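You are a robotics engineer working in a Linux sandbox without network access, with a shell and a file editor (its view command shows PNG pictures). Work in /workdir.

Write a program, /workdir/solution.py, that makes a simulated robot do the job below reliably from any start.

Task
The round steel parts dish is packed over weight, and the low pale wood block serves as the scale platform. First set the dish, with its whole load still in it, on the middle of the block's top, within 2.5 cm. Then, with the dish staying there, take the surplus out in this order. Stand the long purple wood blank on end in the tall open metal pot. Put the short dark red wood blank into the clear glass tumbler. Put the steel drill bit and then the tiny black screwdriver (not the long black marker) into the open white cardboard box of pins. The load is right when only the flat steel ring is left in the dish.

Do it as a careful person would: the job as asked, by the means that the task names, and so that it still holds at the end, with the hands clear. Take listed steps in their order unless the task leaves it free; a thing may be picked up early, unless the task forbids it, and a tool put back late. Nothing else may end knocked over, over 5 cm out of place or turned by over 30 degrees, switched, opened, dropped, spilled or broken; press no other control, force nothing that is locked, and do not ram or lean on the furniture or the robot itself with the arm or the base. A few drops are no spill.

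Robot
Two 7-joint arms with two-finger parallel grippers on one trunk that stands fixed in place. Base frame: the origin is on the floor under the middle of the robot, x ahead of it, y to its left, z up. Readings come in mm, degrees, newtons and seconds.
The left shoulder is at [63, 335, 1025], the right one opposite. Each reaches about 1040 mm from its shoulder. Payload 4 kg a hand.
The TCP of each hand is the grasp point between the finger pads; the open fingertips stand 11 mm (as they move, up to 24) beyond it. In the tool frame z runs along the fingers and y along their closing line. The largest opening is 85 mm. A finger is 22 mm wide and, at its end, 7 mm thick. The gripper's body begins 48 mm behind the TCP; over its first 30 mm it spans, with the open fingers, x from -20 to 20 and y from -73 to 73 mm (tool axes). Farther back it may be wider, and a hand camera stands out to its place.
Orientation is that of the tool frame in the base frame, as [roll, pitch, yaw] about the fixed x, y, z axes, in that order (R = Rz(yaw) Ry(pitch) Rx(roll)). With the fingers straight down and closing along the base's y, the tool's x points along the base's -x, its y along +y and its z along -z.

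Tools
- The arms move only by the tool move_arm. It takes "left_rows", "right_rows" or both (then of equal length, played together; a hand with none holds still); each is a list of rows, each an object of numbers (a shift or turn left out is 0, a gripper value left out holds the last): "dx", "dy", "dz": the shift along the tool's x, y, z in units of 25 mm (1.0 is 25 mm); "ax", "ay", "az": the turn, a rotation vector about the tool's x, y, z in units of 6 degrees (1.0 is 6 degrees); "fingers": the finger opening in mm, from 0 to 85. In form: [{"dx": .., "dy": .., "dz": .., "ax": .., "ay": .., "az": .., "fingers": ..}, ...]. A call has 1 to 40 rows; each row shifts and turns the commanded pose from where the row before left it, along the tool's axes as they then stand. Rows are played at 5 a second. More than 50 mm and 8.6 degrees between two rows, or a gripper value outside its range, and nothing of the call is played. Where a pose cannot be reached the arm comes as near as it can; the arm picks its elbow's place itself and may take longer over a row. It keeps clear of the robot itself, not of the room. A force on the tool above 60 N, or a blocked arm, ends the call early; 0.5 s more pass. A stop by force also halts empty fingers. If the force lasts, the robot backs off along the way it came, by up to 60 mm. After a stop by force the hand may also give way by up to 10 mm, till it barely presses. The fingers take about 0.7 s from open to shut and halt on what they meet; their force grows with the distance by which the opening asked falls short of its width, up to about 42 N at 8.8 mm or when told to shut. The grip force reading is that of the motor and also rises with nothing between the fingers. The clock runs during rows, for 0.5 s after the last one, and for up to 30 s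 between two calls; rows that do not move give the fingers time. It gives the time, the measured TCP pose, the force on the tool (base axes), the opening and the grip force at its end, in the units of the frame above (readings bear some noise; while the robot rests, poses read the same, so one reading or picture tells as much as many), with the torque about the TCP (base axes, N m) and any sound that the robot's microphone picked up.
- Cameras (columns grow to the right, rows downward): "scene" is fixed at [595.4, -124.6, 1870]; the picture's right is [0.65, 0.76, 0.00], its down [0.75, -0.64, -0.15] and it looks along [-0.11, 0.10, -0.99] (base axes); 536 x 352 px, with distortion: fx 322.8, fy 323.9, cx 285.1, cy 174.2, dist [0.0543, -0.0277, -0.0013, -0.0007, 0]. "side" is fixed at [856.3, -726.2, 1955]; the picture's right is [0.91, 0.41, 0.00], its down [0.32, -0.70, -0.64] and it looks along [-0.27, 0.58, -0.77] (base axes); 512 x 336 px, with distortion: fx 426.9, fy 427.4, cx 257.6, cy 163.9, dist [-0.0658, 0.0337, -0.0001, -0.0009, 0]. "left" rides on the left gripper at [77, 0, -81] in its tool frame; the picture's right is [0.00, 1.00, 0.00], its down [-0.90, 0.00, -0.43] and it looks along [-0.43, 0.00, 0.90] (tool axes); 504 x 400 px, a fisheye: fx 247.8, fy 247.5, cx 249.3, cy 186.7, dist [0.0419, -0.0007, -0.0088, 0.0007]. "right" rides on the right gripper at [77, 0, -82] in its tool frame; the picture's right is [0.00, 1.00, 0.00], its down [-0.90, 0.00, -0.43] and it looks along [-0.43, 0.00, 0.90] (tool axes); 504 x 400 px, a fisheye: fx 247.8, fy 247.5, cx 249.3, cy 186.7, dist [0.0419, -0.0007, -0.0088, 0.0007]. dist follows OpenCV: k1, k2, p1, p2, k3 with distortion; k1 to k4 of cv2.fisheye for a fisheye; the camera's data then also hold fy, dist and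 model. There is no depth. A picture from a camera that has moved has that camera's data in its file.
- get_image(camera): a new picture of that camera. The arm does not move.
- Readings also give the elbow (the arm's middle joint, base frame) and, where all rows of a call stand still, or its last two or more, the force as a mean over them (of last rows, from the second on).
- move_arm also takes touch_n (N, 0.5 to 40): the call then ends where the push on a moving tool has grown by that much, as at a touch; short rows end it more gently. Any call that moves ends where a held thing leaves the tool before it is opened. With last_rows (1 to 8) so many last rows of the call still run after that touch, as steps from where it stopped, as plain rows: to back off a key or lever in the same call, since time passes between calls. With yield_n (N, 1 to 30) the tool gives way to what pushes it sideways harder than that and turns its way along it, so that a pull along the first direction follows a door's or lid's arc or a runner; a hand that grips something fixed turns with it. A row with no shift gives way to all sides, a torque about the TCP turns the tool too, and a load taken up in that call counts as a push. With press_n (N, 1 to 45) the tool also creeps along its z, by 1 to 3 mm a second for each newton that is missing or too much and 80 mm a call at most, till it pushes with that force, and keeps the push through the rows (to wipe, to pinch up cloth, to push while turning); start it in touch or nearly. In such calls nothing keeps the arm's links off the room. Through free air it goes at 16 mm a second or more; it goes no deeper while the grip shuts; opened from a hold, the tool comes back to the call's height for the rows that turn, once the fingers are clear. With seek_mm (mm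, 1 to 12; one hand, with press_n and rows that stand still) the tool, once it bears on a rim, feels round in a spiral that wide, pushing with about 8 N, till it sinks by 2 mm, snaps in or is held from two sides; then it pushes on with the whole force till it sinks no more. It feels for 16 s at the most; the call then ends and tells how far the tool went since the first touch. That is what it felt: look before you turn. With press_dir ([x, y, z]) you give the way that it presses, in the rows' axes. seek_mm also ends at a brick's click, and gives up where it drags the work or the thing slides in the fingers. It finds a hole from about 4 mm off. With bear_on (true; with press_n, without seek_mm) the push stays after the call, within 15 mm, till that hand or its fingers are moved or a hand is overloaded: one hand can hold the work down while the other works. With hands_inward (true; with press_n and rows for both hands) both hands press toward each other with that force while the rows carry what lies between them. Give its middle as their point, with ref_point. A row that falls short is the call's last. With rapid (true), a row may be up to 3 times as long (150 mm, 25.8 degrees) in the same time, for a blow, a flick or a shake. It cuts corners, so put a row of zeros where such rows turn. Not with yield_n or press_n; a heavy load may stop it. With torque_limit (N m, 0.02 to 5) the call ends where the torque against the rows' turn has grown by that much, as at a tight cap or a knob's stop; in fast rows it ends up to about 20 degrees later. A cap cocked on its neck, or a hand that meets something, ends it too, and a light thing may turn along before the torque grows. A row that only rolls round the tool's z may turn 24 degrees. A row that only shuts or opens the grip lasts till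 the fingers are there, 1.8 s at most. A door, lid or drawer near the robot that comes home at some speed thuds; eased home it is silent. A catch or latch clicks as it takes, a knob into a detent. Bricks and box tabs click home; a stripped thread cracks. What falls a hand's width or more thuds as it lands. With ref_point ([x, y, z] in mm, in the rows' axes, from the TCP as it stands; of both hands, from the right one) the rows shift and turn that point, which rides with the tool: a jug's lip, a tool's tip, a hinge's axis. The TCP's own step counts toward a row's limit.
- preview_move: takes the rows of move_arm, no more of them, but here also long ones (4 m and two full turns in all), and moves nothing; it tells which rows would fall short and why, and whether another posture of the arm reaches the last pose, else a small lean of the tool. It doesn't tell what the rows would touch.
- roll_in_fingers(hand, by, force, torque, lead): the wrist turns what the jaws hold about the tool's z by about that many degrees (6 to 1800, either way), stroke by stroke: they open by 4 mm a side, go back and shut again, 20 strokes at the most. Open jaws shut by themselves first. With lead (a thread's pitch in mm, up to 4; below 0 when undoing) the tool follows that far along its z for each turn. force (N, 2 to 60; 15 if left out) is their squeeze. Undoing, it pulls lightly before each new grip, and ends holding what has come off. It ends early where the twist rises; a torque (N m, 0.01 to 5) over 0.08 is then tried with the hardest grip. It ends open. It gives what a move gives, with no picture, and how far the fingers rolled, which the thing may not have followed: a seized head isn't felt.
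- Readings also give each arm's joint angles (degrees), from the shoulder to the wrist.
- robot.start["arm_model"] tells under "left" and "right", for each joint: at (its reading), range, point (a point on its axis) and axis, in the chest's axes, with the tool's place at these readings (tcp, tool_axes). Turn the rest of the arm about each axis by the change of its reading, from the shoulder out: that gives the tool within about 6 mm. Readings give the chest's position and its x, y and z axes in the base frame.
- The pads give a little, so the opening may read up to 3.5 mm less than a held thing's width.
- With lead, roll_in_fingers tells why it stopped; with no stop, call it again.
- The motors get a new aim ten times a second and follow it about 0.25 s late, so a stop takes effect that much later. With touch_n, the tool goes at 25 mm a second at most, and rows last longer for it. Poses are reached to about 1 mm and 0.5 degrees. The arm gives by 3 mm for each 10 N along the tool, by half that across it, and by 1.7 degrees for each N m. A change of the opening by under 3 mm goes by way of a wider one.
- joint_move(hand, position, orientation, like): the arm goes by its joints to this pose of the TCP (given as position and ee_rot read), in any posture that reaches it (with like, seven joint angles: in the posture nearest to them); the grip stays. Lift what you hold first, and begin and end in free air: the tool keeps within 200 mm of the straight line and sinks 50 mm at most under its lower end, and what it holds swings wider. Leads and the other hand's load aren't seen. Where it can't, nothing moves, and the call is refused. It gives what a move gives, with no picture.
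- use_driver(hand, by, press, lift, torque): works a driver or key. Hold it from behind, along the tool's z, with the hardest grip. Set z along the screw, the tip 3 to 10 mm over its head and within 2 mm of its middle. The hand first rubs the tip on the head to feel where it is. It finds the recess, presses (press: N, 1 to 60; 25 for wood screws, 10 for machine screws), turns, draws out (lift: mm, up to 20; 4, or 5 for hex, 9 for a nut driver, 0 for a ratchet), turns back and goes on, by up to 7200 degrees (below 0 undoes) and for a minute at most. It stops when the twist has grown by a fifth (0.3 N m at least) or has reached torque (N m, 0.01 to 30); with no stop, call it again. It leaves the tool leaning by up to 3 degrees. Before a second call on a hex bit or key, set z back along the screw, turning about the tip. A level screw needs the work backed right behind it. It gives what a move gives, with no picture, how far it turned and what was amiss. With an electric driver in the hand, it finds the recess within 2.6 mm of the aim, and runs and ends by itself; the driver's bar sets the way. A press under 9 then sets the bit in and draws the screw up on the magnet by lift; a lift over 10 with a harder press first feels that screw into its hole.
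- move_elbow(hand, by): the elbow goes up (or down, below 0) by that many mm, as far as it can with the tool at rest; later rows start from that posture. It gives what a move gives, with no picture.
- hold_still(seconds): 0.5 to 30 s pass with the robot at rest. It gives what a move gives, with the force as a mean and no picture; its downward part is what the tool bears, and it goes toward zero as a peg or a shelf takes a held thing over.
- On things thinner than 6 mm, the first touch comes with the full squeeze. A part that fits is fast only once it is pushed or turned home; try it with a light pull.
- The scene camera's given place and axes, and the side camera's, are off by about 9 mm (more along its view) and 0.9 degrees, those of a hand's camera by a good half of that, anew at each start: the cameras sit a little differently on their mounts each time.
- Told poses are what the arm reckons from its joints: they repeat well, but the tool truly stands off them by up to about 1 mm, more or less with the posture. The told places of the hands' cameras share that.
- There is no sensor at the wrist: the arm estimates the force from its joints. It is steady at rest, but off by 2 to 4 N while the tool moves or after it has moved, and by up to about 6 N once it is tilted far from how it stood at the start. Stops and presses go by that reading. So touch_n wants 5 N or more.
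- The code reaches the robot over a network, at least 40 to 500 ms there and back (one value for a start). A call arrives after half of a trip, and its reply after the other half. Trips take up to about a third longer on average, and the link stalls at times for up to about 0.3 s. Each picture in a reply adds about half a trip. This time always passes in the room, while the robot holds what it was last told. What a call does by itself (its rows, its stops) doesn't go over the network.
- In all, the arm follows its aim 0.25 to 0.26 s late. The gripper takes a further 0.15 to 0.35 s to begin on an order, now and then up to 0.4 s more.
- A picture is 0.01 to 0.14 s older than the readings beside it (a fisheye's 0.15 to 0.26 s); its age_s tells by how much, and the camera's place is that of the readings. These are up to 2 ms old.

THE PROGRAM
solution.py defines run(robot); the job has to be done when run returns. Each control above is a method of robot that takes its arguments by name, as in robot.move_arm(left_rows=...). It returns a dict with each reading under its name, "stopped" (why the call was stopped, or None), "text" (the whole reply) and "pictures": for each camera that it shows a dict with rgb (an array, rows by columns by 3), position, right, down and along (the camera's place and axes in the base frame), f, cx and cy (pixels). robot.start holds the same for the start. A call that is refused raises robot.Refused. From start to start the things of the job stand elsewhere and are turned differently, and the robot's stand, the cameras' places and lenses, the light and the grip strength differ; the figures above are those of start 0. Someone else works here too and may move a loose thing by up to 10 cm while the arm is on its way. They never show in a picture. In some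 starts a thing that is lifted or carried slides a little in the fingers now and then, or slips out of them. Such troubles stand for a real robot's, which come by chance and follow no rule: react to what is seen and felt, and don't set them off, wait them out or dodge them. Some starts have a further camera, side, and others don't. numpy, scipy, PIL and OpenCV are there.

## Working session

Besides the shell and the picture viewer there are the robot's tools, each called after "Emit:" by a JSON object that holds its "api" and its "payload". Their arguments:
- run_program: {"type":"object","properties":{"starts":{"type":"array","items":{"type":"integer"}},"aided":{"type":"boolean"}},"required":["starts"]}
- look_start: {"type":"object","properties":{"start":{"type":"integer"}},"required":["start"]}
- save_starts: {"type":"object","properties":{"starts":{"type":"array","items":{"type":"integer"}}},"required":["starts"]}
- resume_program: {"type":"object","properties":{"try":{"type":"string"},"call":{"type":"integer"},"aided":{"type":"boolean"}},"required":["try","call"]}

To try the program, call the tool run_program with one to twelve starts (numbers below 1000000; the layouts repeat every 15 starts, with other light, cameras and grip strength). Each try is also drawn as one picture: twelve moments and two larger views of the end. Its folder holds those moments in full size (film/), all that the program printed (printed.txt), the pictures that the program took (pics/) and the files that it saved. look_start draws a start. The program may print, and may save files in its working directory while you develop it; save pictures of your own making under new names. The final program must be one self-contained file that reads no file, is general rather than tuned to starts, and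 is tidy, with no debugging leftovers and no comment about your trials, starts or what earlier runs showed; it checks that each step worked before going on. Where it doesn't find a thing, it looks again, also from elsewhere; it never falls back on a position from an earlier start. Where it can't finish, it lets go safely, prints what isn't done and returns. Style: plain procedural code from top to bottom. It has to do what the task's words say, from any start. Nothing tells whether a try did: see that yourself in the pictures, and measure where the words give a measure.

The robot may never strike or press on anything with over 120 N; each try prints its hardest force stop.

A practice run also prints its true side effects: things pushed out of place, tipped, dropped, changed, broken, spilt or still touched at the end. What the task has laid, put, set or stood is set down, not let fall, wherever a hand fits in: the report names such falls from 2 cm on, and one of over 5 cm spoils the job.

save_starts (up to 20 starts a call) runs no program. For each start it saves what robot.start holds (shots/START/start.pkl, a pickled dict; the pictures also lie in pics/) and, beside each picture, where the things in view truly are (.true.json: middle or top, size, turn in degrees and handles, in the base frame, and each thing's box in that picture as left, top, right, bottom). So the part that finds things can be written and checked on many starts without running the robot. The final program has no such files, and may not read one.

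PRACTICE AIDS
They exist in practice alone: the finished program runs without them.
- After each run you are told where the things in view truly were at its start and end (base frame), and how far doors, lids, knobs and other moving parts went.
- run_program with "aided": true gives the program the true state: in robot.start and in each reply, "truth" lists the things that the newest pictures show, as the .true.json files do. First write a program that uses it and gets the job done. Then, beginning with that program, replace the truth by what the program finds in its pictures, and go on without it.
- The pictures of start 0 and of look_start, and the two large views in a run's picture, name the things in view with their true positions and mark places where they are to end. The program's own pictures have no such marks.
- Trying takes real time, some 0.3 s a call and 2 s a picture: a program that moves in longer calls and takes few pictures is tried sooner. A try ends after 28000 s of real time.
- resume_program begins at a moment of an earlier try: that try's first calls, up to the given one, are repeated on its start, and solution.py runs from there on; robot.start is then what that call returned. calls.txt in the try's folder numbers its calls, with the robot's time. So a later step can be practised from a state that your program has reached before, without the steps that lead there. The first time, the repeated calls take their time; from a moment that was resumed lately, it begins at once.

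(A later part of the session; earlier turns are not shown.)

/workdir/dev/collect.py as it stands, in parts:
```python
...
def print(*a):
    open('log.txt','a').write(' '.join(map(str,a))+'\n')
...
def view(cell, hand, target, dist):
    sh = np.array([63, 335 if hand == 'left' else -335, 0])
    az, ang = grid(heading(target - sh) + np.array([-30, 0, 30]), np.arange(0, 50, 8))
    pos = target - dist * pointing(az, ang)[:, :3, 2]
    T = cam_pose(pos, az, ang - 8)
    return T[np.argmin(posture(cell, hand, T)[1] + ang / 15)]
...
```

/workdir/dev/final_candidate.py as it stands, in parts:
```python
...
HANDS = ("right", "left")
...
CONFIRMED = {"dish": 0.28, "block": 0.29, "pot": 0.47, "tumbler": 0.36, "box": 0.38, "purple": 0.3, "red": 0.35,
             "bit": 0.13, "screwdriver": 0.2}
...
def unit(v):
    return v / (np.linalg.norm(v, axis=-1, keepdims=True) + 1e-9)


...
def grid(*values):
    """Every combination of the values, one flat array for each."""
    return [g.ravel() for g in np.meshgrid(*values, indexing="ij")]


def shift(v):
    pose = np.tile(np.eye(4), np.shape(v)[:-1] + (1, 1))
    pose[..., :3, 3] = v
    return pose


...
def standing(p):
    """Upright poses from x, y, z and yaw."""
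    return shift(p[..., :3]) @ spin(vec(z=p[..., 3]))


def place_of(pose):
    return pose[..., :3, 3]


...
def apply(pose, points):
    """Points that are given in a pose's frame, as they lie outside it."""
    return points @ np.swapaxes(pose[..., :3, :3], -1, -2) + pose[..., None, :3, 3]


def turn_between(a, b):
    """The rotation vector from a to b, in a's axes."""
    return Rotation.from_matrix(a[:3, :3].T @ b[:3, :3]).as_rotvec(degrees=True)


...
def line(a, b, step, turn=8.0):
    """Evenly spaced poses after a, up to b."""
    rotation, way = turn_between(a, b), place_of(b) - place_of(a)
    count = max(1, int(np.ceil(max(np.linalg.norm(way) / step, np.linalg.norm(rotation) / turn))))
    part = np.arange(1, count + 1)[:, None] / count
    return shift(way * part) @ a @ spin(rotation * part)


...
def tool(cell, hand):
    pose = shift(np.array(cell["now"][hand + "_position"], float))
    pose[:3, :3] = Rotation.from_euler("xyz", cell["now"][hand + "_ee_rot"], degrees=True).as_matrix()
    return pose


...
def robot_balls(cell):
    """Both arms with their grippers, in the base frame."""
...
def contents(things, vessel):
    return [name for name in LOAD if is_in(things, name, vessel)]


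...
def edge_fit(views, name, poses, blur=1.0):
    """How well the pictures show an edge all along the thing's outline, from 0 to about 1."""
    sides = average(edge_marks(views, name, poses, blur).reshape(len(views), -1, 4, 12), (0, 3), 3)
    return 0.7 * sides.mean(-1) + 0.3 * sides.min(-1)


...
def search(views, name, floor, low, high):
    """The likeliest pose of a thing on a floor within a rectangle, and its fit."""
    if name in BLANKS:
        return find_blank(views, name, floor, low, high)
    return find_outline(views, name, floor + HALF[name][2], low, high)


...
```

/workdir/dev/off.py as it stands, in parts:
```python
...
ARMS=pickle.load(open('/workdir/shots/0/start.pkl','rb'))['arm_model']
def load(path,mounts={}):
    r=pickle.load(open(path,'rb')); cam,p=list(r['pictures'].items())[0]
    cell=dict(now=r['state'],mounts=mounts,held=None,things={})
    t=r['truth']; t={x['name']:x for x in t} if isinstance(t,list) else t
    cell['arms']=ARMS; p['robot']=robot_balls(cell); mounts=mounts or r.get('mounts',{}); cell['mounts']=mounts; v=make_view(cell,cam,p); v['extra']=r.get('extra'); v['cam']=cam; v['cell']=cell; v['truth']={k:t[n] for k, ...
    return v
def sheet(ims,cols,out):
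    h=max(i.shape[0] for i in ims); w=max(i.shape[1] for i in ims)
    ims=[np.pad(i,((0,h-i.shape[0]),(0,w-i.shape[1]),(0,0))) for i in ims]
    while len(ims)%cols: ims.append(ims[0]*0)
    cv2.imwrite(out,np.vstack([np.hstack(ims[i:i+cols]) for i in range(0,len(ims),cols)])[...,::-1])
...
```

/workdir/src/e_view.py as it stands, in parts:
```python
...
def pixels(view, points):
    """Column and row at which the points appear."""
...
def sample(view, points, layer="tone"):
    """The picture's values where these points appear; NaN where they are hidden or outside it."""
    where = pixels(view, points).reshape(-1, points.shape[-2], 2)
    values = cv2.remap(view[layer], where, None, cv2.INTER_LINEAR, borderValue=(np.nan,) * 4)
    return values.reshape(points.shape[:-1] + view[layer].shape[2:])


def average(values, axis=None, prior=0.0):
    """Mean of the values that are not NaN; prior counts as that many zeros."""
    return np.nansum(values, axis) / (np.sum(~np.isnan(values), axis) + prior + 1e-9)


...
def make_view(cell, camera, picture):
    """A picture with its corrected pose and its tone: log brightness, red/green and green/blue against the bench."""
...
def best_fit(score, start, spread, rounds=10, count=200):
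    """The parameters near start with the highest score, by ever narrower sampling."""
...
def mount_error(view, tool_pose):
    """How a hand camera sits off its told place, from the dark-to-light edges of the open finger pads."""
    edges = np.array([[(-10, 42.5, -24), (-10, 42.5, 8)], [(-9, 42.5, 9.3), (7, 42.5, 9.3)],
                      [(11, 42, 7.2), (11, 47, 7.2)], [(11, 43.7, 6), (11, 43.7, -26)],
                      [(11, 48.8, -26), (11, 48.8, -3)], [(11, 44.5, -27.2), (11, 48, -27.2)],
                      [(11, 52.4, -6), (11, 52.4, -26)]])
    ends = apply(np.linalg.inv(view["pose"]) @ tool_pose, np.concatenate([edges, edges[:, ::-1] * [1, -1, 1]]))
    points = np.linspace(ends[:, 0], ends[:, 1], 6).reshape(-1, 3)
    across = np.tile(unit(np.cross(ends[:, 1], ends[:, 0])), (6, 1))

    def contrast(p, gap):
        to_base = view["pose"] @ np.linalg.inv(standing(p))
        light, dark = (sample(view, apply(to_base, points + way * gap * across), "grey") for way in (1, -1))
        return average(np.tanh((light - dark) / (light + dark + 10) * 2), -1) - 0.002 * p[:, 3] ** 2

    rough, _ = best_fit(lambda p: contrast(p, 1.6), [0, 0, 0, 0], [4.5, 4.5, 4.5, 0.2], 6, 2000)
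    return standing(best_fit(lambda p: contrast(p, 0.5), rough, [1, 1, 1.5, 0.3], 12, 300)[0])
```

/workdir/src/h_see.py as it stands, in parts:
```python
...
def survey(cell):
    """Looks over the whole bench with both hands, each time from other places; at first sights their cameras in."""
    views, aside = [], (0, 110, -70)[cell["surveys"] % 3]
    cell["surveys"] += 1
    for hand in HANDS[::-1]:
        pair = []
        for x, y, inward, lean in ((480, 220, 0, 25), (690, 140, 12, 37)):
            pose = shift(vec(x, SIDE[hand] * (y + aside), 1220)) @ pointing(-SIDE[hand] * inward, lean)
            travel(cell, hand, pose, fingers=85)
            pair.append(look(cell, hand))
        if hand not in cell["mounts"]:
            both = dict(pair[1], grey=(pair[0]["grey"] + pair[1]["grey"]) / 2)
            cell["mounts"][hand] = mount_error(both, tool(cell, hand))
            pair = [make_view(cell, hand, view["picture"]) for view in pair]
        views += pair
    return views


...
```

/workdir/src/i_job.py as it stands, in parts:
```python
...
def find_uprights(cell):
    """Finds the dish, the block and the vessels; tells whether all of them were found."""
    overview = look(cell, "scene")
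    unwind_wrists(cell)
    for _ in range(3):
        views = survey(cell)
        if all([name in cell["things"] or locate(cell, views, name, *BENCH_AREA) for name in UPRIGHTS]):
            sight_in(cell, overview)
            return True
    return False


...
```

```bash
cd /workdir; cut -c1-230 runs/018_start87/log.txt | head -120
```

```text
  25.1 c20 survey 1
  25.1 c20 find_outline v5 dish at [613. 120. 921.] yaw 0 pitch 0 err [0.9 0.5 0. ] fit 0.40
  25.1 c20 find_outline v5 block at [ 469. -327.  922.] yaw 145 pitch 0 err [0.5 6.5 0.5] fit 0.29
  25.1 c20 find_outline v5 pot at [ 683. -168.  950.] yaw 0 pitch 0 err [-1.2  3.4  0. ] fit 0.40
  25.1 c20 find_outline v5 tumbler at [ 555. -198.  946.] yaw 0 pitch 0 err [-0.5  3.6  0. ] fit 0.29
  25.1 c20 find_outline v5 box at [526. -80. 926.] yaw 152 pitch 0 err [ 1.8 -0.3  0. ] fit 0.36
  25.1 c20 sight_in [ 8.6 -7.6 22.2]
  36.9 c28 find_outline v7 dish at [606. 125. 921.] yaw 0 pitch 0 err [-5.8  4.7  0. ] fit 0.17
  36.9 c28 find_blank v7 purple at [611. 124. 930.] yaw 90 pitch -2 err [-1.1  5.4 -6.2] fit 0.86
  36.9 c28 find_blank v7 red at [640. 131. 922.] yaw 88 pitch -0 err [-2.   4.3 -2.5] fit 0.53
  36.9 c28 find_outline v7 bit at [602. 101. 922.] yaw -38 pitch 0 err [-4.2  3.1 -0.5] fit 0.15
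  36.9 c28 find_outline v7 screwdriver at [604. 103. 918.] yaw -34 pitch 0 err [ -8.1 -53.6   0.5] fit 0.12
  36.9 c28 find_outline v7 bit at [602. 101. 922.] yaw -38 pitch 0 err [-4.2  3.1 -0.5] fit 0.15
  36.9 c28 find_outline v7 screwdriver at [611. 159. 918.] yaw 4 pitch 0 err [-1.1  2.3  0.5] fit 0.19
  51.7 c32 refit v8 dish at [609. 126. 921.] yaw 0 pitch 0 err [-3.2  5.5  0. ] fit 0.30 by [2.6 0.8 0. ] [0. 0. 0.]
  55.5 c35 lower left 0.6 force [ 1.5 -0.7 -2. ] w 21.6
  57.1 c36 MOVED steel parts dish [612.0, 120.0, 921.0] -90.0 -> [606.0, 125.0, 921.0] -83.0 0 during move_arm ['pick:dish', 'set_fingers:right'] tcp [573.4  62.7 939.2]
  57.1 c36 MOVED purple wood blank [612.0, 119.0, 936.0] -90.0 -> [606.0, 125.0, 936.0] -82.0 84 during move_arm ['pick:dish', 'set_fingers:right'] tcp [573.4  62.7 939.2]
  57.1 c36 MOVED red hardwood blank [642.0, 127.0, 924.0] -91.0 -> [632.0, 140.0, 925.0] -82.0 0 during move_arm ['pick:dish', 'set_fingers:right'] tcp [573.4  62.7 939.2]
  57.1 c36 MOVED 20 mm Forstner bit [606.0, 98.0, 922.0] -109.0 -> [603.0, 103.0, 922.0] -101.0 94 during move_arm ['pick:dish', 'set_fingers:right'] tcp [573.4  62.7 939.2]
  57.1 c36 MOVED mini screwdriver [612.0, 157.0, 918.0] -87.0 -> [599.0, 163.0, 918.0] -74.0 91 during move_arm ['pick:dish', 'set_fingers:right'] tcp [573.4  62.7 939.2]
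  57.1 c36 MOVED opener plate [612.0, 120.0, 915.0] -91.0 -> [603.0, 128.0, 915.0] -78.0 0 during move_arm ['pick:dish', 'set_fingers:right'] tcp [573.4  62.7 939.2]
  57.1 c36 set_fingers 0 -> 3.2
  59.4 c37 INHAND dish [ -4.  -60.5  42.1] tilt 1 w 3.2 ['do_step:dish', 'pick:dish']
  59.4 c38 pick dish right cost 24.4 w22 tilt 20>20 yaw 0.0
  67.2 c42 refit v11 dish at [ 489. -240. 1048.] yaw 0 pitch -1 err [ 2.6  0.2 -2.1] fit 0.16 by [-0.6  0.5 -2.4] [-0.   1.3  0.4]
  67.2 c42 find_outline v11 block at [ 467. -325.  922.] yaw 54 pitch 0 err [-0.9  8.3  0.5] fit 0.33
  71.7 c46 refit v12 dish at [ 467. -325.  986.] yaw 1 pitch -2 err [ 3.4  0.4 -4.4] fit 0.17 by [ 0.4  0.5 -2.4] [0.6 2.1 0.8]
  71.7 c46 find_outline v12 block at [ 472. -341.  922.] yaw 53 pitch 0 err [ 4.3 -8.2  0.5] fit 0.00
  71.7 c46 find_outline v12 block at [ 475. -434.  922.] yaw -1 pitch 0 err [   7.2 -100.5    0.5] fit 0.04
  74.7 c48 lower left 0.7 force [ 1.  -0.6 -2.8] w 3.2
  76.2 c49 MOVED red hardwood blank [490.0, -311.0, 973.0] -82.0 -> [492.0, -312.0, 969.0] -82.0 0 during move_arm ['put', 'set_fingers:right'] tcp [ 429.3 -388.   985.4]
  76.2 c49 set_fingers 24 -> 24.0
  77.8 c50 put held None w 24.0
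  83.0 c54 find_outline v13 dish at [ 469. -318.  966.] yaw 0 pitch 0 err [3.8 8.2 0. ] fit 0.14
  83.0 c54 find_outline v13 dish at [ 478. -320.  921.] yaw 0 pitch 0 err [ 12.7   6.3 -45. ] fit 0.20
  83.0 c54 has_arrived dish False true [ 465. -326.  966.] tilt 0 goal [ 468. -333.  922.]
  90.6 c62 find_outline v15 dish at [ 470. -312.  921.] yaw 0 pitch 0 err [  5.   13.7 -45. ] fit 0.18
  90.6 c62 find_blank v15 purple at [ 467. -320.  969.] yaw 96 pitch -9 err [  1.6   5.5 -12.1] fit 0.64
  90.6 c62 find_blank v15 red at [ 490. -306.  962.] yaw 98 pitch -1 err [-1.5  6.1 -6.6] fit 0.56
  90.6 c62 find_outline v15 bit at [ 459. -349.  922.] yaw -17 pitch 0 err [ -3.3  -1.  -45.5] fit 0.16
  90.6 c62 find_outline v15 screwdriver at [ 515. -268.  918.] yaw -54 pitch 0 err [ 56.2  20.7 -44.5] fit 0.08
  90.6 c62 find_outline v15 bit at [ 459. -349.  922.] yaw -17 pitch 0 err [ -3.3  -1.  -45.5] fit 0.16
  90.6 c62 find_outline v15 screwdriver at [ 515. -268.  918.] yaw -54 pitch 0 err [ 56.2  20.7 -44.5] fit 0.08
 105.1 c64 MOVED steel parts dish [465.0, -326.0, 966.0] -84.0 -> [460.0, -318.0, 972.0] -77.0 14 during move_arm ['pick:dish', 'travel:right'] tcp [ 383.  -287.5  993.3]
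 105.1 c64 MOVED purple wood blank [465.0, -326.0, 981.0] -83.0 -> [457.0, -316.0, 987.0] -76.0 93 during move_arm ['pick:dish', 'travel:right'] tcp [ 383.  -287.5  993.3]
 105.1 c64 MOVED red hardwood blank [492.0, -312.0, 969.0] -82.0 -> [483.0, -300.0, 978.0] -75.0 14 during move_arm ['pick:dish', 'travel:right'] tcp [ 383.  -287.5  993.3]
 105.1 c64 MOVED 20 mm Forstner bit [462.0, -348.0, 967.0] -102.0 -> [459.0, -340.0, 976.0] -148.0 81 during move_arm ['pick:dish', 'travel:right'] tcp [ 383.  -287.5  993.3]
 105.1 c64 MOVED mini screwdriver [459.0, -289.0, 963.0] -75.0 -> [450.0, -283.0, 962.0] -70.0 83 during move_arm ['pick:dish', 'travel:right'] tcp [ 383.  -287.5  993.3]
 105.1 c64 MOVED opener plate [462.0, -323.0, 960.0] -79.0 -> [458.0, -317.0, 965.0] -72.0 14 during move_arm ['pick:dish', 'travel:right'] tcp [ 383.  -287.5  993.3]
 106.2 c66 refit v16 dish at [ 469. -311.  921.] yaw 0 pitch 0 err [  8.7   7.  -51. ] fit 0.10 by [-1.2  1.3  0. ] [0. 0. 0.]
 106.2 c66 pick dish NONE
 110.6 c68 MOVED steel parts dish [460.0, -318.0, 972.0] -76.0 -> [465.0, -321.0, 966.0] -76.0 0 during move_arm ['inspect:dish', 'travel:right'] tcp [ 461.3 -311.3 1044.4]
 110.6 c68 MOVED purple wood blank [457.0, -317.0, 987.0] -76.0 -> [465.0, -322.0, 981.0] -76.0 84 during move_arm ['inspect:dish', 'travel:right'] tcp [ 461.3 -311.3 1044.4]
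 110.6 c68 MOVED red hardwood blank [483.0, -300.0, 978.0] -75.0 -> [489.0, -304.0, 969.0] -74.0 0 during move_arm ['inspect:dish', 'travel:right'] tcp [ 461.3 -311.3 1044.4]
 110.6 c68 MOVED 20 mm Forstner bit [459.0, -340.0, 976.0] -148.0 -> [464.0, -344.0, 967.0] -94.0 94 during move_arm ['inspect:dish', 'travel:right'] tcp [ 461.3 -311.3 1044.4]
 110.6 c68 MOVED mini screwdriver [450.0, -283.0, 962.0] -71.0 -> [454.0, -285.0, 963.0] -68.0 91 during move_arm ['inspect:dish', 'travel:right'] tcp [ 461.3 -311.3 1044.4]
 110.6 c68 MOVED opener plate [458.0, -317.0, 965.0] -72.0 -> [461.0, -319.0, 960.0] -71.0 0 during move_arm ['inspect:dish', 'travel:right'] tcp [ 461.3 -311.3 1044.4]
 115.5 c74 find_outline v18 dish at [ 466. -329.  921.] yaw 0 pitch 0 err [  0.9  -8.1 -45. ] fit 0.18
 115.5 c74 find_blank v18 purple at [ 468. -304.  941.] yaw 107 pitch 7 err [  2.6  18.2 -40.5] fit 0.42
 115.5 c74 find_blank v18 red at [ 506. -294.  926.] yaw 93 pitch 2 err [ 16.7  10.1 -42.9] fit 0.26
 115.5 c74 find_outline v18 bit at [ 432. -371.  922.] yaw 115 pitch 0 err [-31.8 -27.1 -45.5] fit 0.12
 115.5 c74 find_outline v18 screwdriver at [ 430. -280.  918.] yaw -151 pitch 0 err [-23.6   4.6 -44.5] fit 0.11
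 115.5 c74 find_outline v18 bit at [ 432. -371.  922.] yaw 115 pitch 0 err [-31.8 -27.1 -45.5] fit 0.12
 115.5 c74 find_outline v18 screwdriver at [ 430. -280.  918.] yaw -151 pitch 0 err [-23.6   4.6 -44.5] fit 0.11
 126.6 c76 MOVED steel parts dish [465.0, -321.0, 966.0] -76.0 -> [449.0, -325.0, 977.0] -51.0 17 during move_arm ['pick:dish', 'travel:right'] tcp [ 442.5 -418.9  994. ]
 126.6 c76 MOVED purple wood blank [465.0, -322.0, 981.0] -76.0 -> [448.0, -330.0, 991.0] -52.0 95 during move_arm ['pick:dish', 'travel:right'] tcp [ 442.5 -418.9  994. ]
 126.6 c76 MOVED red hardwood blank [489.0, -304.0, 969.0] -74.0 -> [465.0, -301.0, 988.0] -50.0 17 during move_arm ['pick:dish', 'travel:right'] tcp [ 442.5 -418.9  994. ]
 126.6 c76 MOVED 20 mm Forstner bit [464.0, -344.0, 967.0] -94.0 -> [458.0, -345.0, 972.0] -84.0 90 during move_arm ['pick:dish', 'travel:right'] tcp [ 442.5 -418.9  994. ]
 126.6 c76 MOVED mini screwdriver [454.0, -285.0, 963.0] -68.0 -> [425.0, -297.0, 981.0] -46.0 78 during move_arm ['pick:dish', 'travel:right'] tcp [ 442.5 -418.9  994. ]
 126.6 c76 MOVED opener plate [461.0, -319.0, 960.0] -71.0 -> [445.0, -322.0, 971.0] -47.0 17 during move_arm ['pick:dish', 'travel:right'] tcp [ 442.5 -418.9  994. ]
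 127.8 c77 MOVED 20 mm Forstner bit [458.0, -345.0, 972.0] -84.0 -> [461.0, -358.0, 968.0] -71.0 87 during hold_still ['do_step:dish', 'pick:dish'] tcp [ 442.6 -419.2  994.1]
 127.8 c78 refit v19 dish at [ 464. -328.  921.] yaw 0 pitch 0 err [ 14.9  -3.  -56. ] fit 0.06 by [-2.   1.1  0. ] [0. 0. 0.]
 127.8 c78 pick dish NONE
 132.3 c80 MOVED steel parts dish [449.0, -325.0, 977.0] -51.0 -> [449.0, -316.0, 966.0] -50.0 0 during move_arm ['inspect:dish', 'travel:right'] tcp [ 484.  -327.2 1044.7]
 132.3 c80 MOVED purple wood blank [448.0, -330.0, 991.0] -52.0 -> [448.0, -318.0, 981.0] -50.0 82 during move_arm ['inspect:dish', 'travel:right'] tcp [ 484.  -327.2 1044.7]
 132.3 c80 MOVED red hardwood blank [465.0, -301.0, 988.0] -50.0 -> [463.0, -290.0, 969.0] -49.0 0 during move_arm ['inspect:dish', 'travel:right'] tcp [ 484.  -327.2 1044.7]
 132.3 c80 MOVED 20 mm Forstner bit [461.0, -358.0, 968.0] -71.0 -> [462.0, -351.0, 967.0] -77.0 94 during move_arm ['inspect:dish', 'travel:right'] tcp [ 484.  -327.2 1044.7]
 132.3 c80 MOVED mini screwdriver [424.0, -297.0, 981.0] -45.0 -> [423.0, -289.0, 963.0] -42.0 91 during move_arm ['inspect:dish', 'travel:right'] tcp [ 484.  -327.2 1044.7]
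 132.3 c80 MOVED opener plate [445.0, -322.0, 971.0] -46.0 -> [445.0, -316.0, 960.0] -45.0 0 during move_arm ['inspect:dish', 'travel:right'] tcp [ 484.  -327.2 1044.7]
 137.2 c86 find_outline v21 dish at [ 454. -317.  921.] yaw 0 pitch 0 err [  4.8  -1.3 -45. ] fit 0.16
 137.2 c86 find_outline v21 dish at [ 454. -320.  966.] yaw 0 pitch 0 err [ 4.9 -3.7  0. ] fit 0.13
 137.2 c86 find_outline v21 dish at [ 450. -307.  921.] yaw 0 pitch 0 err [  0.7   9.  -45. ] fit 0.17
 137.2 c86 find_outline v21 dish at [ 454. -310.  966.] yaw 0 pitch 0 err [5.4 5.6 0. ] fit 0.15
 137.2 c86 relocate dish False !!
 146.2 c94 find_outline v23 dish at [ 456. -316.  921.] yaw 0 pitch 0 err [  6.9   0.3 -45. ] fit 0.09
 146.2 c94 find_outline v23 dish at [ 454. -320.  966.] yaw 0 pitch 0 err [ 4.8 -4.4  0. ] fit 0.17
 146.2 c94 find_blank v23 purple at [ 445. -310.  970.] yaw 131 pitch -0 err [ -3.3   8.2 -11.1] fit 0.67
 146.2 c94 find_blank v23 red at [ 469. -291.  972.] yaw 130 pitch -4 err [ 6.  -0.6  3.1] fit 0.43
 146.2 c94 find_outline v23 bit at [ 459. -349.  966.] yaw -171 pitch 0 err [-3.3  1.6 -0.5] fit 0.19
 146.2 c94 find_outline v23 screwdriver at [ 410. -376.  964.] yaw -21 pitch 0 err [-13.5 -86.9   0.5] fit 0.11
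 146.2 c94 find_outline v23 bit at [ 459. -349.  966.] yaw -171 pitch 0 err [-3.3  1.6 -0.5] fit 0.19
 146.2 c94 find_outline v23 screwdriver at [ 417. -379.  964.] yaw -20 pitch 0 err [ -6.1 -89.9   0.5] fit 0.12
 159.5 c98 refit v24 dish at [ 455. -317.  966.] yaw 0 pitch 0 err [ 5.6 -1.2  0. ] fit 0.17 by [0.8 3.2 0. ] [0. 0. 0.]
 159.5 c98 pick dish NONE
 168.0 c106 find_outline v26 dish at [ 443. -312.  966.] yaw 0 pitch 0 err [-6.5  4.   0. ] fit 0.16
 168.0 c106 find_outline v26 dish at [ 452. -305.  921.] yaw 0 pitch 0 err [  2.8  10.7 -45. ] fit 0.14
 168.0 c106 find_outline v26 dish at [ 443. -312.  966.] yaw 0 pitch 0 err [-6.5  4.   0. ] fit 0.16
 168.0 c106 find_outline v26 dish at [ 429. -306.  921.] yaw 0 pitch 0 err [-20.2  10.  -45. ] fit 0.15
 168.0 c106 relocate dish False !!
 176.4 c114 find_outline v28 dish at [ 443. -310.  966.] yaw 0 pitch 0 err [-6.2  6.2  0. ] fit 0.16
 176.4 c114 find_outline v28 dish at [ 449. -320.  921.] yaw 0 pitch 0 err [ -0.   -4.5 -45. ] fit 0.19
 176.4 c114 find_blank v28 purple at [ 455. -300.  935.] yaw 131 pitch 1 err [  7.2  18.2 -46.1] fit 0.47
 176.4 c114 find_blank v28 red at [ 481. -269.  930.] yaw 145 pitch -2 err [ 18.5  20.6 -39.4] fit 0.27
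 176.4 c114 find_outline v28 bit at [ 392. -334.  922.] yaw 124 pitch 0 err [-69.6  16.5 -45.5] fit 0.14
 176.4 c114 find_outline v28 screwdriver at [ 438. -330.  918.] yaw -55 pitch 0 err [ 15.3 -41.3 -44.5] fit 0.10
 176.4 c114 find_outline v28 bit at [ 392. -334.  922.] yaw 124 pitch 0 err [-69.6  16.5 -45.5] fit 0.14
 176.4 c114 find_outline v28 screwdriver at [ 438. -330.  918.] yaw -55 pitch 0 err [ 15.3 -41.3 -44.5] fit 0.10
 187.6 c116 MOVED steel parts dish [449.0, -316.0, 966.0] -50.0 -> [446.0, -315.0, 967.0] -50.0 7 during move_arm ['pick:dish', 'travel:right'] tcp [ 361.8 -297.2  992. ]
 187.6 c116 MOVED purple wood blank [448.0, -318.0, 981.0] -50.0 -> [445.0, -315.0, 982.0] -50.0 84 during move_arm ['pick:dish', 'travel:right'] tcp [ 361.8 -297.2  992. ]
 187.6 c116 MOVED 20 mm Forstner bit [462.0, -351.0, 967.0] -77.0 -> [459.0, -349.0, 971.0] -73.0 90 during move_arm ['pick:dish', 'travel:right'] tcp [ 361.8 -297.2  992. ]
 187.6 c116 MOVED mini screwdriver [423.0, -289.0, 963.0] -42.0 -> [421.0, -288.0, 960.0] -42.0 90 during move_arm ['pick:dish', 'travel:right'] tcp [ 361.8 -297.2  992. ]
 188.8 c118 refit v29 dish at [ 449. -322.  921.] yaw 0 pitch 0 err [  3.   -6.6 -46. ] fit 0.18 by [ 0.  -1.1  0. ] [0. 0. 0.]
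 188.8 c118 pick dish NONE
 193.0 c120 MOVED purple wood blank [444.0, -315.0, 982.0] -50.0 -> [448.0, -317.0, 981.0] -50.0 82 during move_arm ['inspect:dish', 'travel:right'] tcp [ 320. -237. 1047.]
 193.0 c120 MOVED red hardwood blank [460.0, -288.0, 970.0] -49.0 -> [463.0, -290.0, 969.0] -48.0 0 during move_arm ['inspect:dish', 'travel:right'] tcp [ 320. -237. 1047.]
 193.0 c120 MOVED 20 mm Forstner bit [459.0, -349.0, 971.0] -73.0 -> [461.0, -351.0, 967.0] -77.0 94 during move_arm ['inspect:dish', 'travel:right'] tcp [ 320. -237. 1047.]
 193.0 c120 MOVED mini screwdriver [420.0, -288.0, 960.0] -42.0 -> [422.0, -289.0, 963.0] -41.0 91 during move_arm ['inspect:dish', 'travel:right'] tcp [ 320. -237. 1047.]
 198.1 c126 find_outline v31 dish at [ 443. -330.  921.] yaw 0 pitch 0 err [ -4.7 -14.5 -45. ] fit 0.16
 198.1 c126 find_blank v31 purple at [ 451. -328.  955.] yaw 131 pitch -11 err [  3.3 -11.  -26.1] fit 0.62
```

```bash
cd /workdir; cat > dev/m1.py <<'E'
exec(open('/workdir/dev/off.py').read())
R=sys.argv[1]
edges = np.array([[(-10, 42.5, -24), (-10, 42.5, 8)], [(-9, 42.5, 9.3), (7, 42.5, 9.3)],
                      [(11, 42, 7.2), (11, 47, 7.2)], [(11, 43.7, 6), (11, 43.7, -26)],
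                      [(11, 48.8, -26), (11, 48.8, -3)], [(11, 44.5, -27.2), (11, 48, -27.2)],
                      [(11, 52.4, -6), (11, 52.4, -26)]])
edges=np.concatenate([edges, edges[:, ::-1] * [1, -1, 1]])
last=load(R+'/v07.pkl'); print({k:(place_of(m),turn_between(np.eye(4),m)) for k,m in last['cell']['mounts'].items()})
ims=[]
for f in ('v02','v03','v04','v05'):
    v=load(R+'/'+f+'.pkl',last['cell']['mounts']); T=tool(v['cell'],v['cam'])
    k=3; im=cv2.resize((255*(v['rgb']/255.)**0.55).astype(np.uint8),None,fx=k,fy=k,interpolation=cv2.INTER_CUBIC)
    for e in edges:
        p=(pixels(v,apply(T,e))+0.5)*k-0.5
        cv2.line(im,tuple(np.rint(p[0]).astype(int).tolist()),tuple(np.rint(p[1]).astype(int).tolist()),(0,255,0),1)
    ims.append(im[200*k:340*k,90*k:420*k])
sheet(ims,2,'/tmp/a.png')
E
python3 dev/m1.py runs/018_start87
```

```text
{'left': (array([-2.54, -1.78,  2.5 ]), array([0.  , 0.  , 0.39])), 'right': (array([ 2.23, -1.81, -7.98]), array([0.  , 0.  , 0.29])), 'scene': (array([ 8.59, -7.59, 22.19]), array([0.  , 0.  , 0.49]))}
```

View /tmp/a.png

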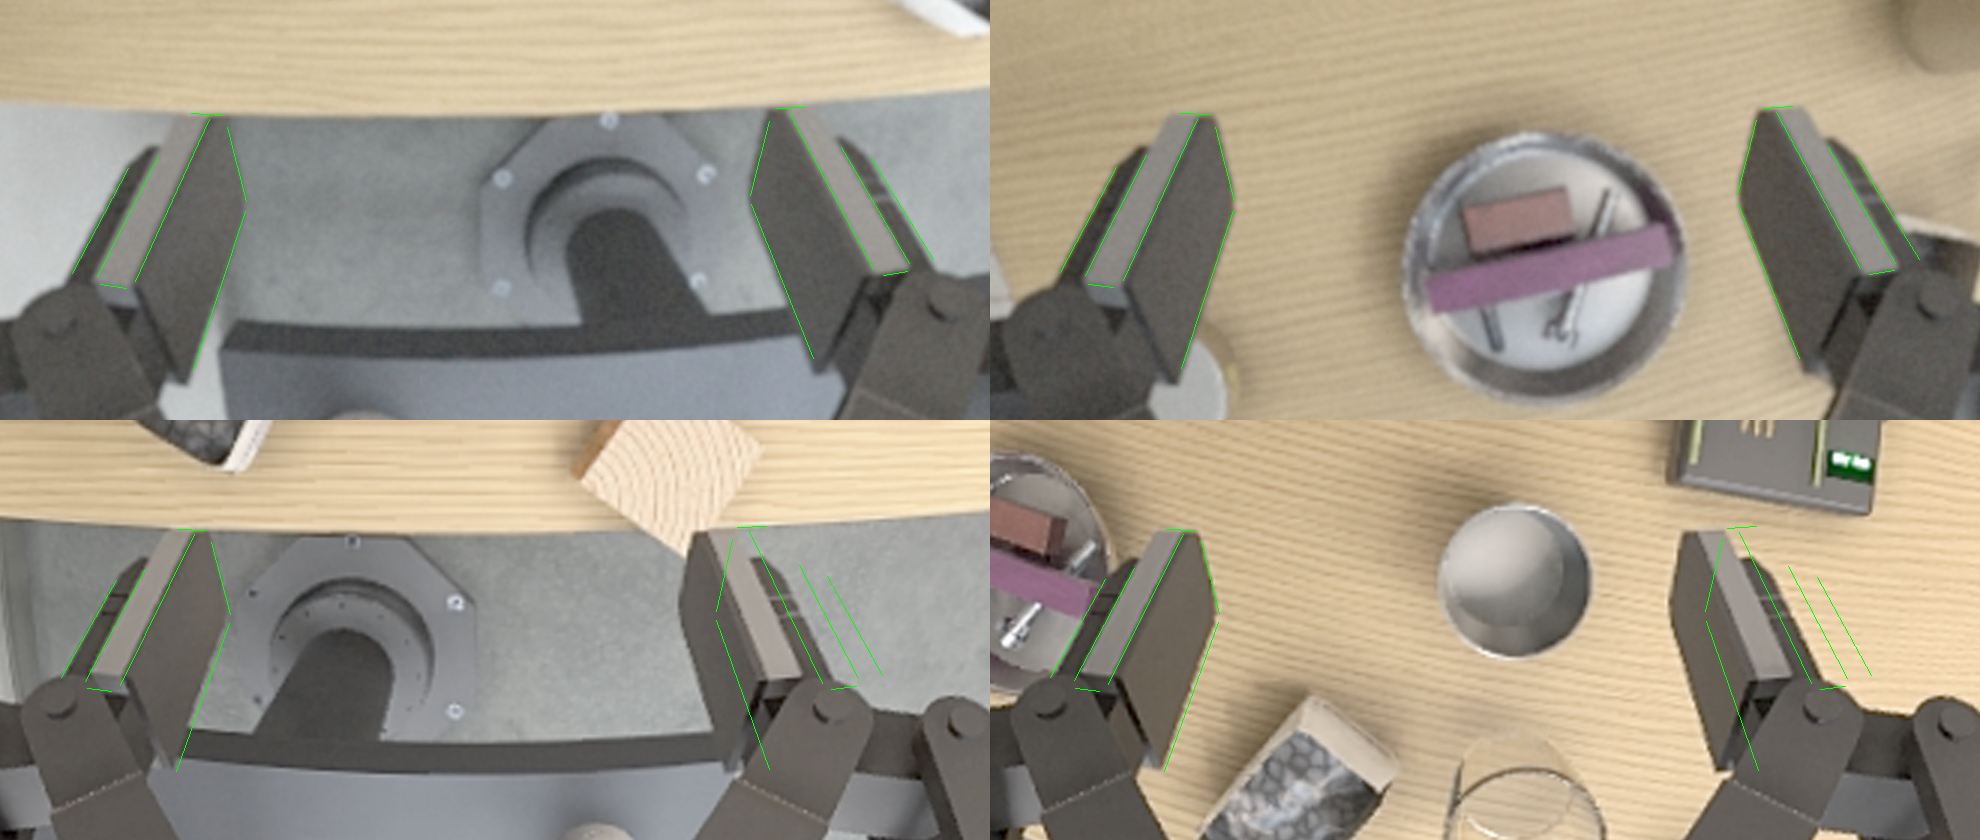

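```bash
cd /workdir; ls runs | sed 's/_.*//' | uniq -c; cat > dev/m2.py <<'E'
exec(open('/workdir/dev/off.py').read())
edges = np.array([[(-10, 42.5, -24), (-10, 42.5, 8)], [(-9, 42.5, 9.3), (7, 42.5, 9.3)],
                  [(11, 42, 7.2), (11, 47, 7.2)], [(11, 43.7, 6), (11, 43.7, -26)],
                  [(11, 48.8, -26), (11, 48.8, -3)], [(11, 44.5, -27.2), (11, 48, -27.2)],
                  [(11, 52.4, -6), (11, 52.4, -26)]])
def mk(view,tool_pose):
    ends = apply(np.linalg.inv(view["pose"]) @ tool_pose, np.concatenate([edges, edges[:, ::-1] * [1, -1, 1]]))
    points = np.linspace(ends[:, 0], ends[:, 1], 6).reshape(-1, 3)
    across = np.tile(unit(np.cross(ends[:, 1], ends[:, 0])), (6, 1))
    def contrast(p, gap):
        to_base = view["pose"] @ np.linalg.inv(standing(p))
        light, dark = (sample(view, apply(to_base, points + way * gap * across), "grey") for way in (1, -1))
        return average(np.tanh((light - dark) / (light + dark + 10) * 2), -1) - 0.002 * p[:, 3] ** 2
    return contrast
data=[]
for R in sorted(glob.glob('/workdir/runs/01[0-9]_*')):
    if not os.path.exists(R+'/v05.pkl'): continue
    for a,b in (('v02','v03'),('v04','v05')):
        def ld(f):
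            r=pickle.load(open(R+'/'+f+'.pkl','rb')); cam,p=list(r['pictures'].items())[0]
            cell=dict(now=r['state'],mounts={},held=None,things={},arms=ARMS); p['robot']=robot_balls(cell)
            return make_view(cell,cam,p),tool(cell,cam) if cam in HANDS else None,cam
        (A,_,ca),(B,T,cb)=ld(a),ld(b)
        if ca!=cb or ca not in HANDS: continue
        v={k:B[k] for k in ('pose','f','fy','cx','cy','dist','model')}; v['grey']=(A['grey']+B['grey'])/2
        data.append((os.path.basename(R),cb,v,T))
pickle.dump(data,open('/tmp/mounts.pkl','wb'))
for n,c,v,T in data:
    m=mount_error(v,T); p=np.r_[place_of(m),turn_between(np.eye(4),m)[2]]
    print(n,c,p,'%.3f'%mk(v,T)(p[None],0.5)[0])
E
python3 dev/m2.py > /tmp/m2.txt; wc -l /tmp/m2.txt; sort -k8 -n /tmp/m2.txt | awk '{print $NF, $0}' | sort -n | head -12; python3 - <<'E'
import re,numpy as np
P=np.array([[float(x) for x in re.search(r'\[(.*)\]',l).group(1).split()] for l in open('/tmp/m2.txt')])
print(P.mean(0),P.std(0),P.min(0),P.max(0))
E
```

```text
      1 002
      1 003
      1 004
      1 005
      6 006
      9 007
      1 008
     12 009
      6 010
     12 011
      6 012
      4 013
     12 014
      6 015
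     12 016
     12 017
      1 018
100 /tmp/m2.txt
0.261 018_start87 right [ 2.23 -1.81 -7.98  0.29] 0.261
0.451 014_start66 left [ 0.23 -0.16 -2.11 -0.59] 0.451
0.472 014_start64 right [ 5.49  0.48 -1.53  0.01] 0.472
0.481 014_start69 left [-3.66  6.34 11.38  0.43] 0.481
0.488 014_start63 left [ 0.11  0.83  1.98 -0.07] 0.488
0.493 015_start23 left [ 0.24 -2.04 -7.25  0.28] 0.493
0.497 016_start78 left [2.52 3.83 8.25 0.74] 0.497
0.500 015_start22 left [ 2.51 -0.78  1.7  -0.5 ] 0.500
0.503 016_start77 left [-3.43 -2.17  3.26  0.25] 0.503
0.505 015_start24 left [-5.35  0.98 -0.21  0.11] 0.505
0.506 016_start75 left [ 0.65  4.62 -4.13  0.23] 0.506
0.507 016_start79 left [-1.02  3.44  5.5  -0.2 ] 0.507
[0.2079 0.6942 0.5191 0.0523] [3.1220917  2.97278428 5.73014504 0.31726599] [ -7.33  -9.68 -13.54  -0.82] [ 8.04  6.94 13.93  0.74]
```

```bash
cd /workdir; cp -r src dev/src_v5; python3 - <<'E'
import re
p='src/e_view.py'; s=open(p).read()
old=s[s.index('    rough, _ = best_fit(lambda p: contrast(p, 1.6)'):]
new='''    sideways = np.arange(-15, 16, 1.5)
    guesses = np.transpose(grid(sideways, sideways, 2 * sideways, 0))
    fits = [best_fit(lambda p: contrast(p, 0.5), guess, [1, 1, 2, 0.3], 12, 300)
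            for guess in guesses[np.argsort(-contrast(guesses, 1.6))[:4]]]
    best, fit = max(fits, key=lambda fit: fit[1])
    return standing(best), fit
'''
s=s.replace(old,new).replace('"""How a hand camera sits off its told place, from the dark-to-light edges of the open finger pads."""','"""How a hand camera sits off its told place, from the dark-to-light edges of the open finger pads, and the fit."""')
open(p,'w').write(s)
E
tail -25 src/e_view.py; cat > dev/m3.py <<'E'
exec(open('/workdir/dev/off.py').read())
data=pickle.load(open('/tmp/mounts.pkl','rb')); rng=np.random.default_rng(1); worst=[]; F=[]
old={tuple(l.split()[:2]):np.array([float(x) for x in l[l.index('[')+1:l.index(']')].split()]) for l in open('/tmp/m2.txt')}
t=time.process_time()
for n,c,v,T in data:
    m,f=mount_error(v,T); F.append(f); d=place_of(m)-old[n,c][:3]
    if np.abs(d).max()>0.6: print('differs',n,c,place_of(m),d,f)
    true=v['pose']@m
    e=standing(np.r_[rng.uniform(-14,14,2),rng.uniform(-28,28),rng.normal()*0.4])
    v2=dict(v,pose=true@np.linalg.inv(e)); m2,f2=mount_error(v2,T)
    worst.append(np.abs(place_of(v2['pose']@m2)-place_of(true)).max())
print((time.process_time()-t)/200,'s each; worst',np.sort(worst)[-6:],'fits',np.sort(F)[:5],np.mean(F))
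E
python3 dev/m3.py
```

```text
        best, spread = elite.mean(0), 0.7 * elite.std(0) + 0.3 * spread
    return best, score(best[None])[0]


def mount_error(view, tool_pose):
    """How a hand camera sits off its told place, from the dark-to-light edges of the open finger pads, and the fit."""
    edges = np.array([[(-10, 42.5, -24), (-10, 42.5, 8)], [(-9, 42.5, 9.3), (7, 42.5, 9.3)],
                      [(11, 42, 7.2), (11, 47, 7.2)], [(11, 43.7, 6), (11, 43.7, -26)],
                      [(11, 48.8, -26), (11, 48.8, -3)], [(11, 44.5, -27.2), (11, 48, -27.2)],
                      [(11, 52.4, -6), (11, 52.4, -26)]])
    ends = apply(np.linalg.inv(view["pose"]) @ tool_pose, np.concatenate([edges, edges[:, ::-1] * [1, -1, 1]]))
    points = np.linspace(ends[:, 0], ends[:, 1], 6).reshape(-1, 3)
    across = np.tile(unit(np.cross(ends[:, 1], ends[:, 0])), (6, 1))

    def contrast(p, gap):
        to_base = view["pose"] @ np.linalg.inv(standing(p))
        light, dark = (sample(view, apply(to_base, points + way * gap * across), "grey") for way in (1, -1))
        return average(np.tanh((light - dark) / (light + dark + 10) * 2), -1) - 0.002 * p[:, 3] ** 2

    sideways = np.arange(-15, 16, 1.5)
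    guesses = np.transpose(grid(sideways, sideways, 2 * sideways, 0))
    fits = [best_fit(lambda p: contrast(p, 0.5), guess, [1, 1, 2, 0.3], 12, 300)
            for guess in guesses[np.argsort(-contrast(guesses, 1.6))[:4]]]
    best, fit = max(fits, key=lambda fit: fit[1])
    return standing(best), fit
differs 018_start87 right [  6.17  -3.73 -17.22] [ 3.94 -1.92 -9.24] 0.5844495389878894
0.29185478105999996 s each; worst [0.06 0.06 0.07 0.08 0.17 0.2 ] fits [0.45 0.47 0.48 0.49 0.49] 0.5525364366533084
```

```bash
cd /workdir; cat > dev/fl.py <<'E'
exec(open('/workdir/dev/off.py').read())
out=[]; t=time.process_time(); k=0
for R in sorted(glob.glob('/workdir/runs/01[456]_*'))[int(sys.argv[1])::2]:
    for f in sorted(glob.glob(R+'/v*.pkl'))[5:]:
        r=pickle.load(open(f,'rb')); w=r['extra']['where']
        if not(w and w[-1].startswith('inspect:dish')) or r['extra']['held']: continue
        v=load(f); d=v['extra']['things']['dish']; c=d[:2,3]
        right=945 if d[2,3]>940 else 900
        res=[]
        for fl in (right,1845-right):
            p,fit=search([v],'dish',fl,c-10,c+10); res+=[fit,edge_fit([v],'dish',p[None])[0]]; k+=1
        out.append([right]+res)
        if res[3]>res[1]-0.05 or res[2]>res[0]-0.02: print(f,right,np.array(res))
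out=np.array(out)
for fl in (900,945):
    o=out[out[:,0]==fl]; print(fl,len(o),'mean',o.mean(0)[1:],'min',o.min(0)[1:],'max',o.max(0)[1:],'margin',(o[:,1]-o[:,3]).min(),(o[:,2]-o[:,4]).min())
print((time.process_time()-t)/k)
E
python3 dev/fl.py 0 & python3 dev/fl.py 1; wait
```

```text
/workdir/runs/015_start22/v11.pkl 945 [0.14 0.24 0.29 0.49]
/workdir/runs/015_start24/v11.pkl 945 [0.1  0.2  0.33 0.6 ]
/workdir/runs/015_start24/v17.pkl 945 [0.1  0.21 0.3  0.59]
/workdir/runs/015_start26/v11.pkl 945 [0.1  0.2  0.33 0.59]
900 38 mean [0.32 0.58 0.07 0.16] min [0.26 0.53 0.05 0.13] max [0.37 0.61 0.1  0.2 ] margin 0.20139018107416873 0.35996658054504094
945 179 mean [0.37 0.54 0.18 0.27] min [0.1  0.2  0.11 0.15] max [0.5  0.63 0.33 0.6 ] margin -0.22612762296173067 -0.3932935176030859
0.09223117332258064
/workdir/runs/015_start23/v11.pkl 945 [0.12 0.21 0.14 0.23]
/workdir/runs/015_start23/v12.pkl 945 [0.11 0.19 0.19 0.28]
/workdir/runs/015_start23/v13.pkl 900 [0.15 0.24 0.12 0.21]
/workdir/runs/015_start23/v22.pkl 900 [0.13 0.2  0.11 0.22]
/workdir/runs/015_start23/v24.pkl 900 [0.09 0.15 0.05 0.12]
/workdir/runs/015_start23/v25.pkl 900 [0.07 0.13 0.07 0.14]
/workdir/runs/015_start25/v11.pkl 945 [0.09 0.17 0.32 0.59]
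/workdir/runs/015_start27/v11.pkl 945 [0.13 0.24 0.33 0.59]
900 46 mean [0.28 0.5  0.08 0.16] min [0.07 0.13 0.05 0.11] max [0.36 0.63 0.12 0.25] margin -0.00048196012971797597 -0.01360294211683663
945 195 mean [0.36 0.54 0.18 0.27] min [0.09 0.17 0.11 0.16] max [0.5  0.62 0.33 0.59] margin -0.2371822786012125 -0.4250007549638337
0.09307497784647303
```

```bash
cd /workdir; sed -i 's/01\[456\]/01[46]/' dev/fl.py; python3 dev/fl.py 0 & python3 dev/fl.py 1; wait; grep -h 'refit v[0-9]* dish' runs/01[46]*/log.txt | awk '{for(i=1;i<=NF;i++) if($i=="fit") print $(i+1)}' | sort -n | uniq -c | tr '\n' ' '; sed -n '/^def relocate/,/^def is_missing/p' src/h_see.py
```

```text
900 24 mean [0.33 0.58 0.08 0.16] min [0.28 0.53 0.05 0.13] max [0.36 0.61 0.1  0.2 ] margin 0.21168707869029552 0.35996658054504094
945 136 mean [0.38 0.55 0.18 0.26] min [0.26 0.43 0.11 0.15] max [0.5  0.63 0.24 0.36] margin 0.08448940164421068 0.12088029304334302
0.084619537521875
900 24 mean [0.32 0.59 0.08 0.16] min [0.27 0.54 0.05 0.12] max [0.36 0.62 0.1  0.19] margin 0.20133645875871115 0.37951599698435023
945 136 mean [0.37 0.55 0.18 0.27] min [0.23 0.44 0.11 0.16] max [0.5  0.62 0.27 0.38] margin 0.08008171809133119 0.11174512544522774
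0.096892513571875
      1 0.20       2 0.22       2 0.25       2 0.26       6 0.28       3 0.29       5 0.30       6 0.31       3 0.32       2 0.33      11 0.34       7 0.35       8 0.36       5 0.37       9 0.38       4 0.39       6 0.40       6 0.41       7 0.42       7 0.43       9 0.44      14 0.45       6 0.46       5 0.47       9 0.48       7 0.49       7 0.50       4 0.51       4 0.52       2 0.53       1 0.54       2 0.56 def relocate(cell, views, name):
    """Finds an upright thing again, where it last stood or around there; what lies in it moves along."""
    things = cell["things"]
    old = things[name]
    floors = {BENCH, floor_of("block", things["block"])} if name == "dish" else {BENCH}
    for reach in (10, 120):
        for floor in sorted(floors, key=lambda z: abs(z + HALF[name][2] - old[2, 3])):
            pose, fit = search(views, name, floor, old[:2, 3] - reach, old[:2, 3] + reach)
            if fit > 0.11 and edge_fit(views, name, pose[None])[0] > CONFIRMED[name]:
                for part in contents(things, name):
                    things[part] = shift(place_of(pose) - place_of(old)) @ things[part]
                things[name] = pose
                return True
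    return False


def is_missing(views, name, pose, needed):
```

```bash
cd /workdir; cat > dev/fl2.py <<'E'
exec(open('/workdir/dev/off.py').read())
out=[]; t=time.process_time(); k=0; rng=np.random.default_rng(0)
for R in sorted(glob.glob('/workdir/runs/01[46]_*'))[int(sys.argv[1])::2]:
    for f in sorted(glob.glob(R+'/v*.pkl'))[5:]:
        r=pickle.load(open(f,'rb')); w=r['extra']['where']
        if not(w and w[-1].startswith('inspect:dish')) or r['extra']['held']: continue
        v=load(f); d=v['extra']['things']['dish']; c=d[:2,3]
        right=945 if d[2,3]>940 else 900
        p0,f0=search([v],'dish',right,c-10,c+10); c=c+rng.uniform(-50,50,2)
        (p,fit),(q,fq)=[search([v],'dish',fl,c-120,c+120) for fl in (right,1845-right)]; k+=1
        out.append([np.linalg.norm(p-p0),fit-fq])
        if out[-1][0]>1 or fit-fq<0.07: print(f,right,out[-1],f0,fit,fq)
out=np.array(out); print(len(out),out.max(0),out.min(0),(time.process_time()-t)/k)
E
python3 dev/fl2.py 0 & python3 dev/fl2.py 1; wait
```

```text
/workdir/runs/014_start67/v14.pkl 945 [np.float64(1.0835378588428914), np.float64(0.14185675758615438)] 0.2968018346455922 0.29365260918089403 0.15179585159473966
/workdir/runs/014_start67/v15.pkl 945 [np.float64(0.01827951255286338), np.float64(0.06918648649434073)] 0.2287380606204641 0.22881040383098086 0.15962391733664014
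160 [1.08 0.31] [0.   0.07] 0.27319822174374997
/workdir/runs/014_start72/v50.pkl 945 [np.float64(1.4642362170958119), np.float64(0.13334549853989047)] 0.3068540410879131 0.3062479031806484 0.1729024046407579
160 [1.46 0.32] [0.   0.09] 0.32509672884374996
```

```bash
cd /workdir; python3 - <<'E'
p='src/h_see.py'; s=open(p).read()
old=s[s.index('    for reach in (10, 120):\n        for floor in sorted'):s.index('def is_missing')]
new='''    for reach in (120,) if name == "dish" else (10, 120):
        fits = [search(views, name, floor, old[:2, 3] - reach, old[:2, 3] + reach) for floor in floors]
        pose, fit = max(fits, key=lambda fit: fit[1])
        if fit > 0.11 and edge_fit(views, name, pose[None])[0] > CONFIRMED[name]:
            for part in contents(things, name):
                things[part] = shift(place_of(pose) - place_of(old)) @ things[part]
            things[name] = pose
            return True
    return False


'''
s=s.replace(old,new)
old='''            cell["mounts"][hand] = mount_error(both, tool(cell, hand))
            pair = [make_view(cell, hand, view["picture"]) for view in pair]
        views += pair
'''
new='''            mount, fit = mount_error(both, tool(cell, hand))
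            if fit > 0.33:
                cell["mounts"][hand] = mount
        views += [make_view(cell, hand, view["picture"]) for view in pair]
'''
assert old in s; s=s.replace(old,new); open(p,'w').write(s)
p='src/i_job.py'; s=open(p).read()
old='''        views = survey(cell)
        if all([name in'''
new='''        views = survey(cell)
        if len(cell["mounts"]) < len(HANDS):
            continue
        if all([name in'''
assert old in s; s=s.replace(old,new); open(p,'w').write(s)
E
sed -n '/^def survey/,/^def inspect/p' src/h_see.py; sed -n '/^def find_uprights/,/^def last_look/p' src/i_job.py; grep -h sight_in runs/01[456]*/log.txt | sed 's/.*\[//;s/\]//' | python3 -c "
import sys,numpy as np
P=np.loadtxt(sys.stdin); print(len(P),P.mean(0),P.std(0),P.min(0),P.max(0))"; grep -h -c '??' runs/01[46]*/log.txt | tr '\n' ' '
```

```text
def survey(cell):
    """Looks over the whole bench with both hands, each time from other places; at first sights their cameras in."""
    views, aside = [], (0, 110, -70)[cell["surveys"] % 3]
    cell["surveys"] += 1
    for hand in HANDS[::-1]:
        pair = []
        for x, y, inward, lean in ((480, 220, 0, 25), (690, 140, 12, 37)):
            pose = shift(vec(x, SIDE[hand] * (y + aside), 1220)) @ pointing(-SIDE[hand] * inward, lean)
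            travel(cell, hand, pose, fingers=85)
            pair.append(look(cell, hand))
        if hand not in cell["mounts"]:
            both = dict(pair[1], grey=(pair[0]["grey"] + pair[1]["grey"]) / 2)
            mount, fit = mount_error(both, tool(cell, hand))
            if fit > 0.33:
                cell["mounts"][hand] = mount
        views += [make_view(cell, hand, view["picture"]) for view in pair]
    return views


def sight_in(cell, view):
    """Works out how the fixed camera sits off its told place, from where the upright things show in its picture."""
    def score(p, blur):
        to_told = view["pose"] @ np.linalg.inv(view["pose"] @ standing(p))
        return sum(edge_fit([view], name, to_told @ cell["things"][name], blur) for name in UPRIGHTS)

    rough, _ = best_fit(lambda p: score(p, 2), np.zeros(4), (20, 20, 12, 0.8), 5, 1500)
    cell["mounts"]["scene"] = standing(best_fit(lambda p: score(p, 1), rough, (3, 3, 8, 0.4), 8, 200)[0])


def inspect(cell, name, count=1, turn=None):
def find_uprights(cell):
    """Finds the dish, the block and the vessels; tells whether all of them were found."""
    overview = look(cell, "scene")
    unwind_wrists(cell)
    for _ in range(3):
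        views = survey(cell)
        if len(cell["mounts"]) < len(HANDS):
            continue
        if all([name in cell["things"] or locate(cell, views, name, *BENCH_AREA) for name in UPRIGHTS]):
            sight_in(cell, overview)
            return True
    return False


def last_look(cell):
30 [ 4.65666667  1.83333333 -0.57666667] [12.65550429  8.85514289 11.31145977] [-22.7 -14.6 -27.9] [23.7 27.1 26. ]
0 0 0 0 0 0 0 0 0 0 0 0 0 0 0 0 0 0 0 0 0 0 1 0 
```

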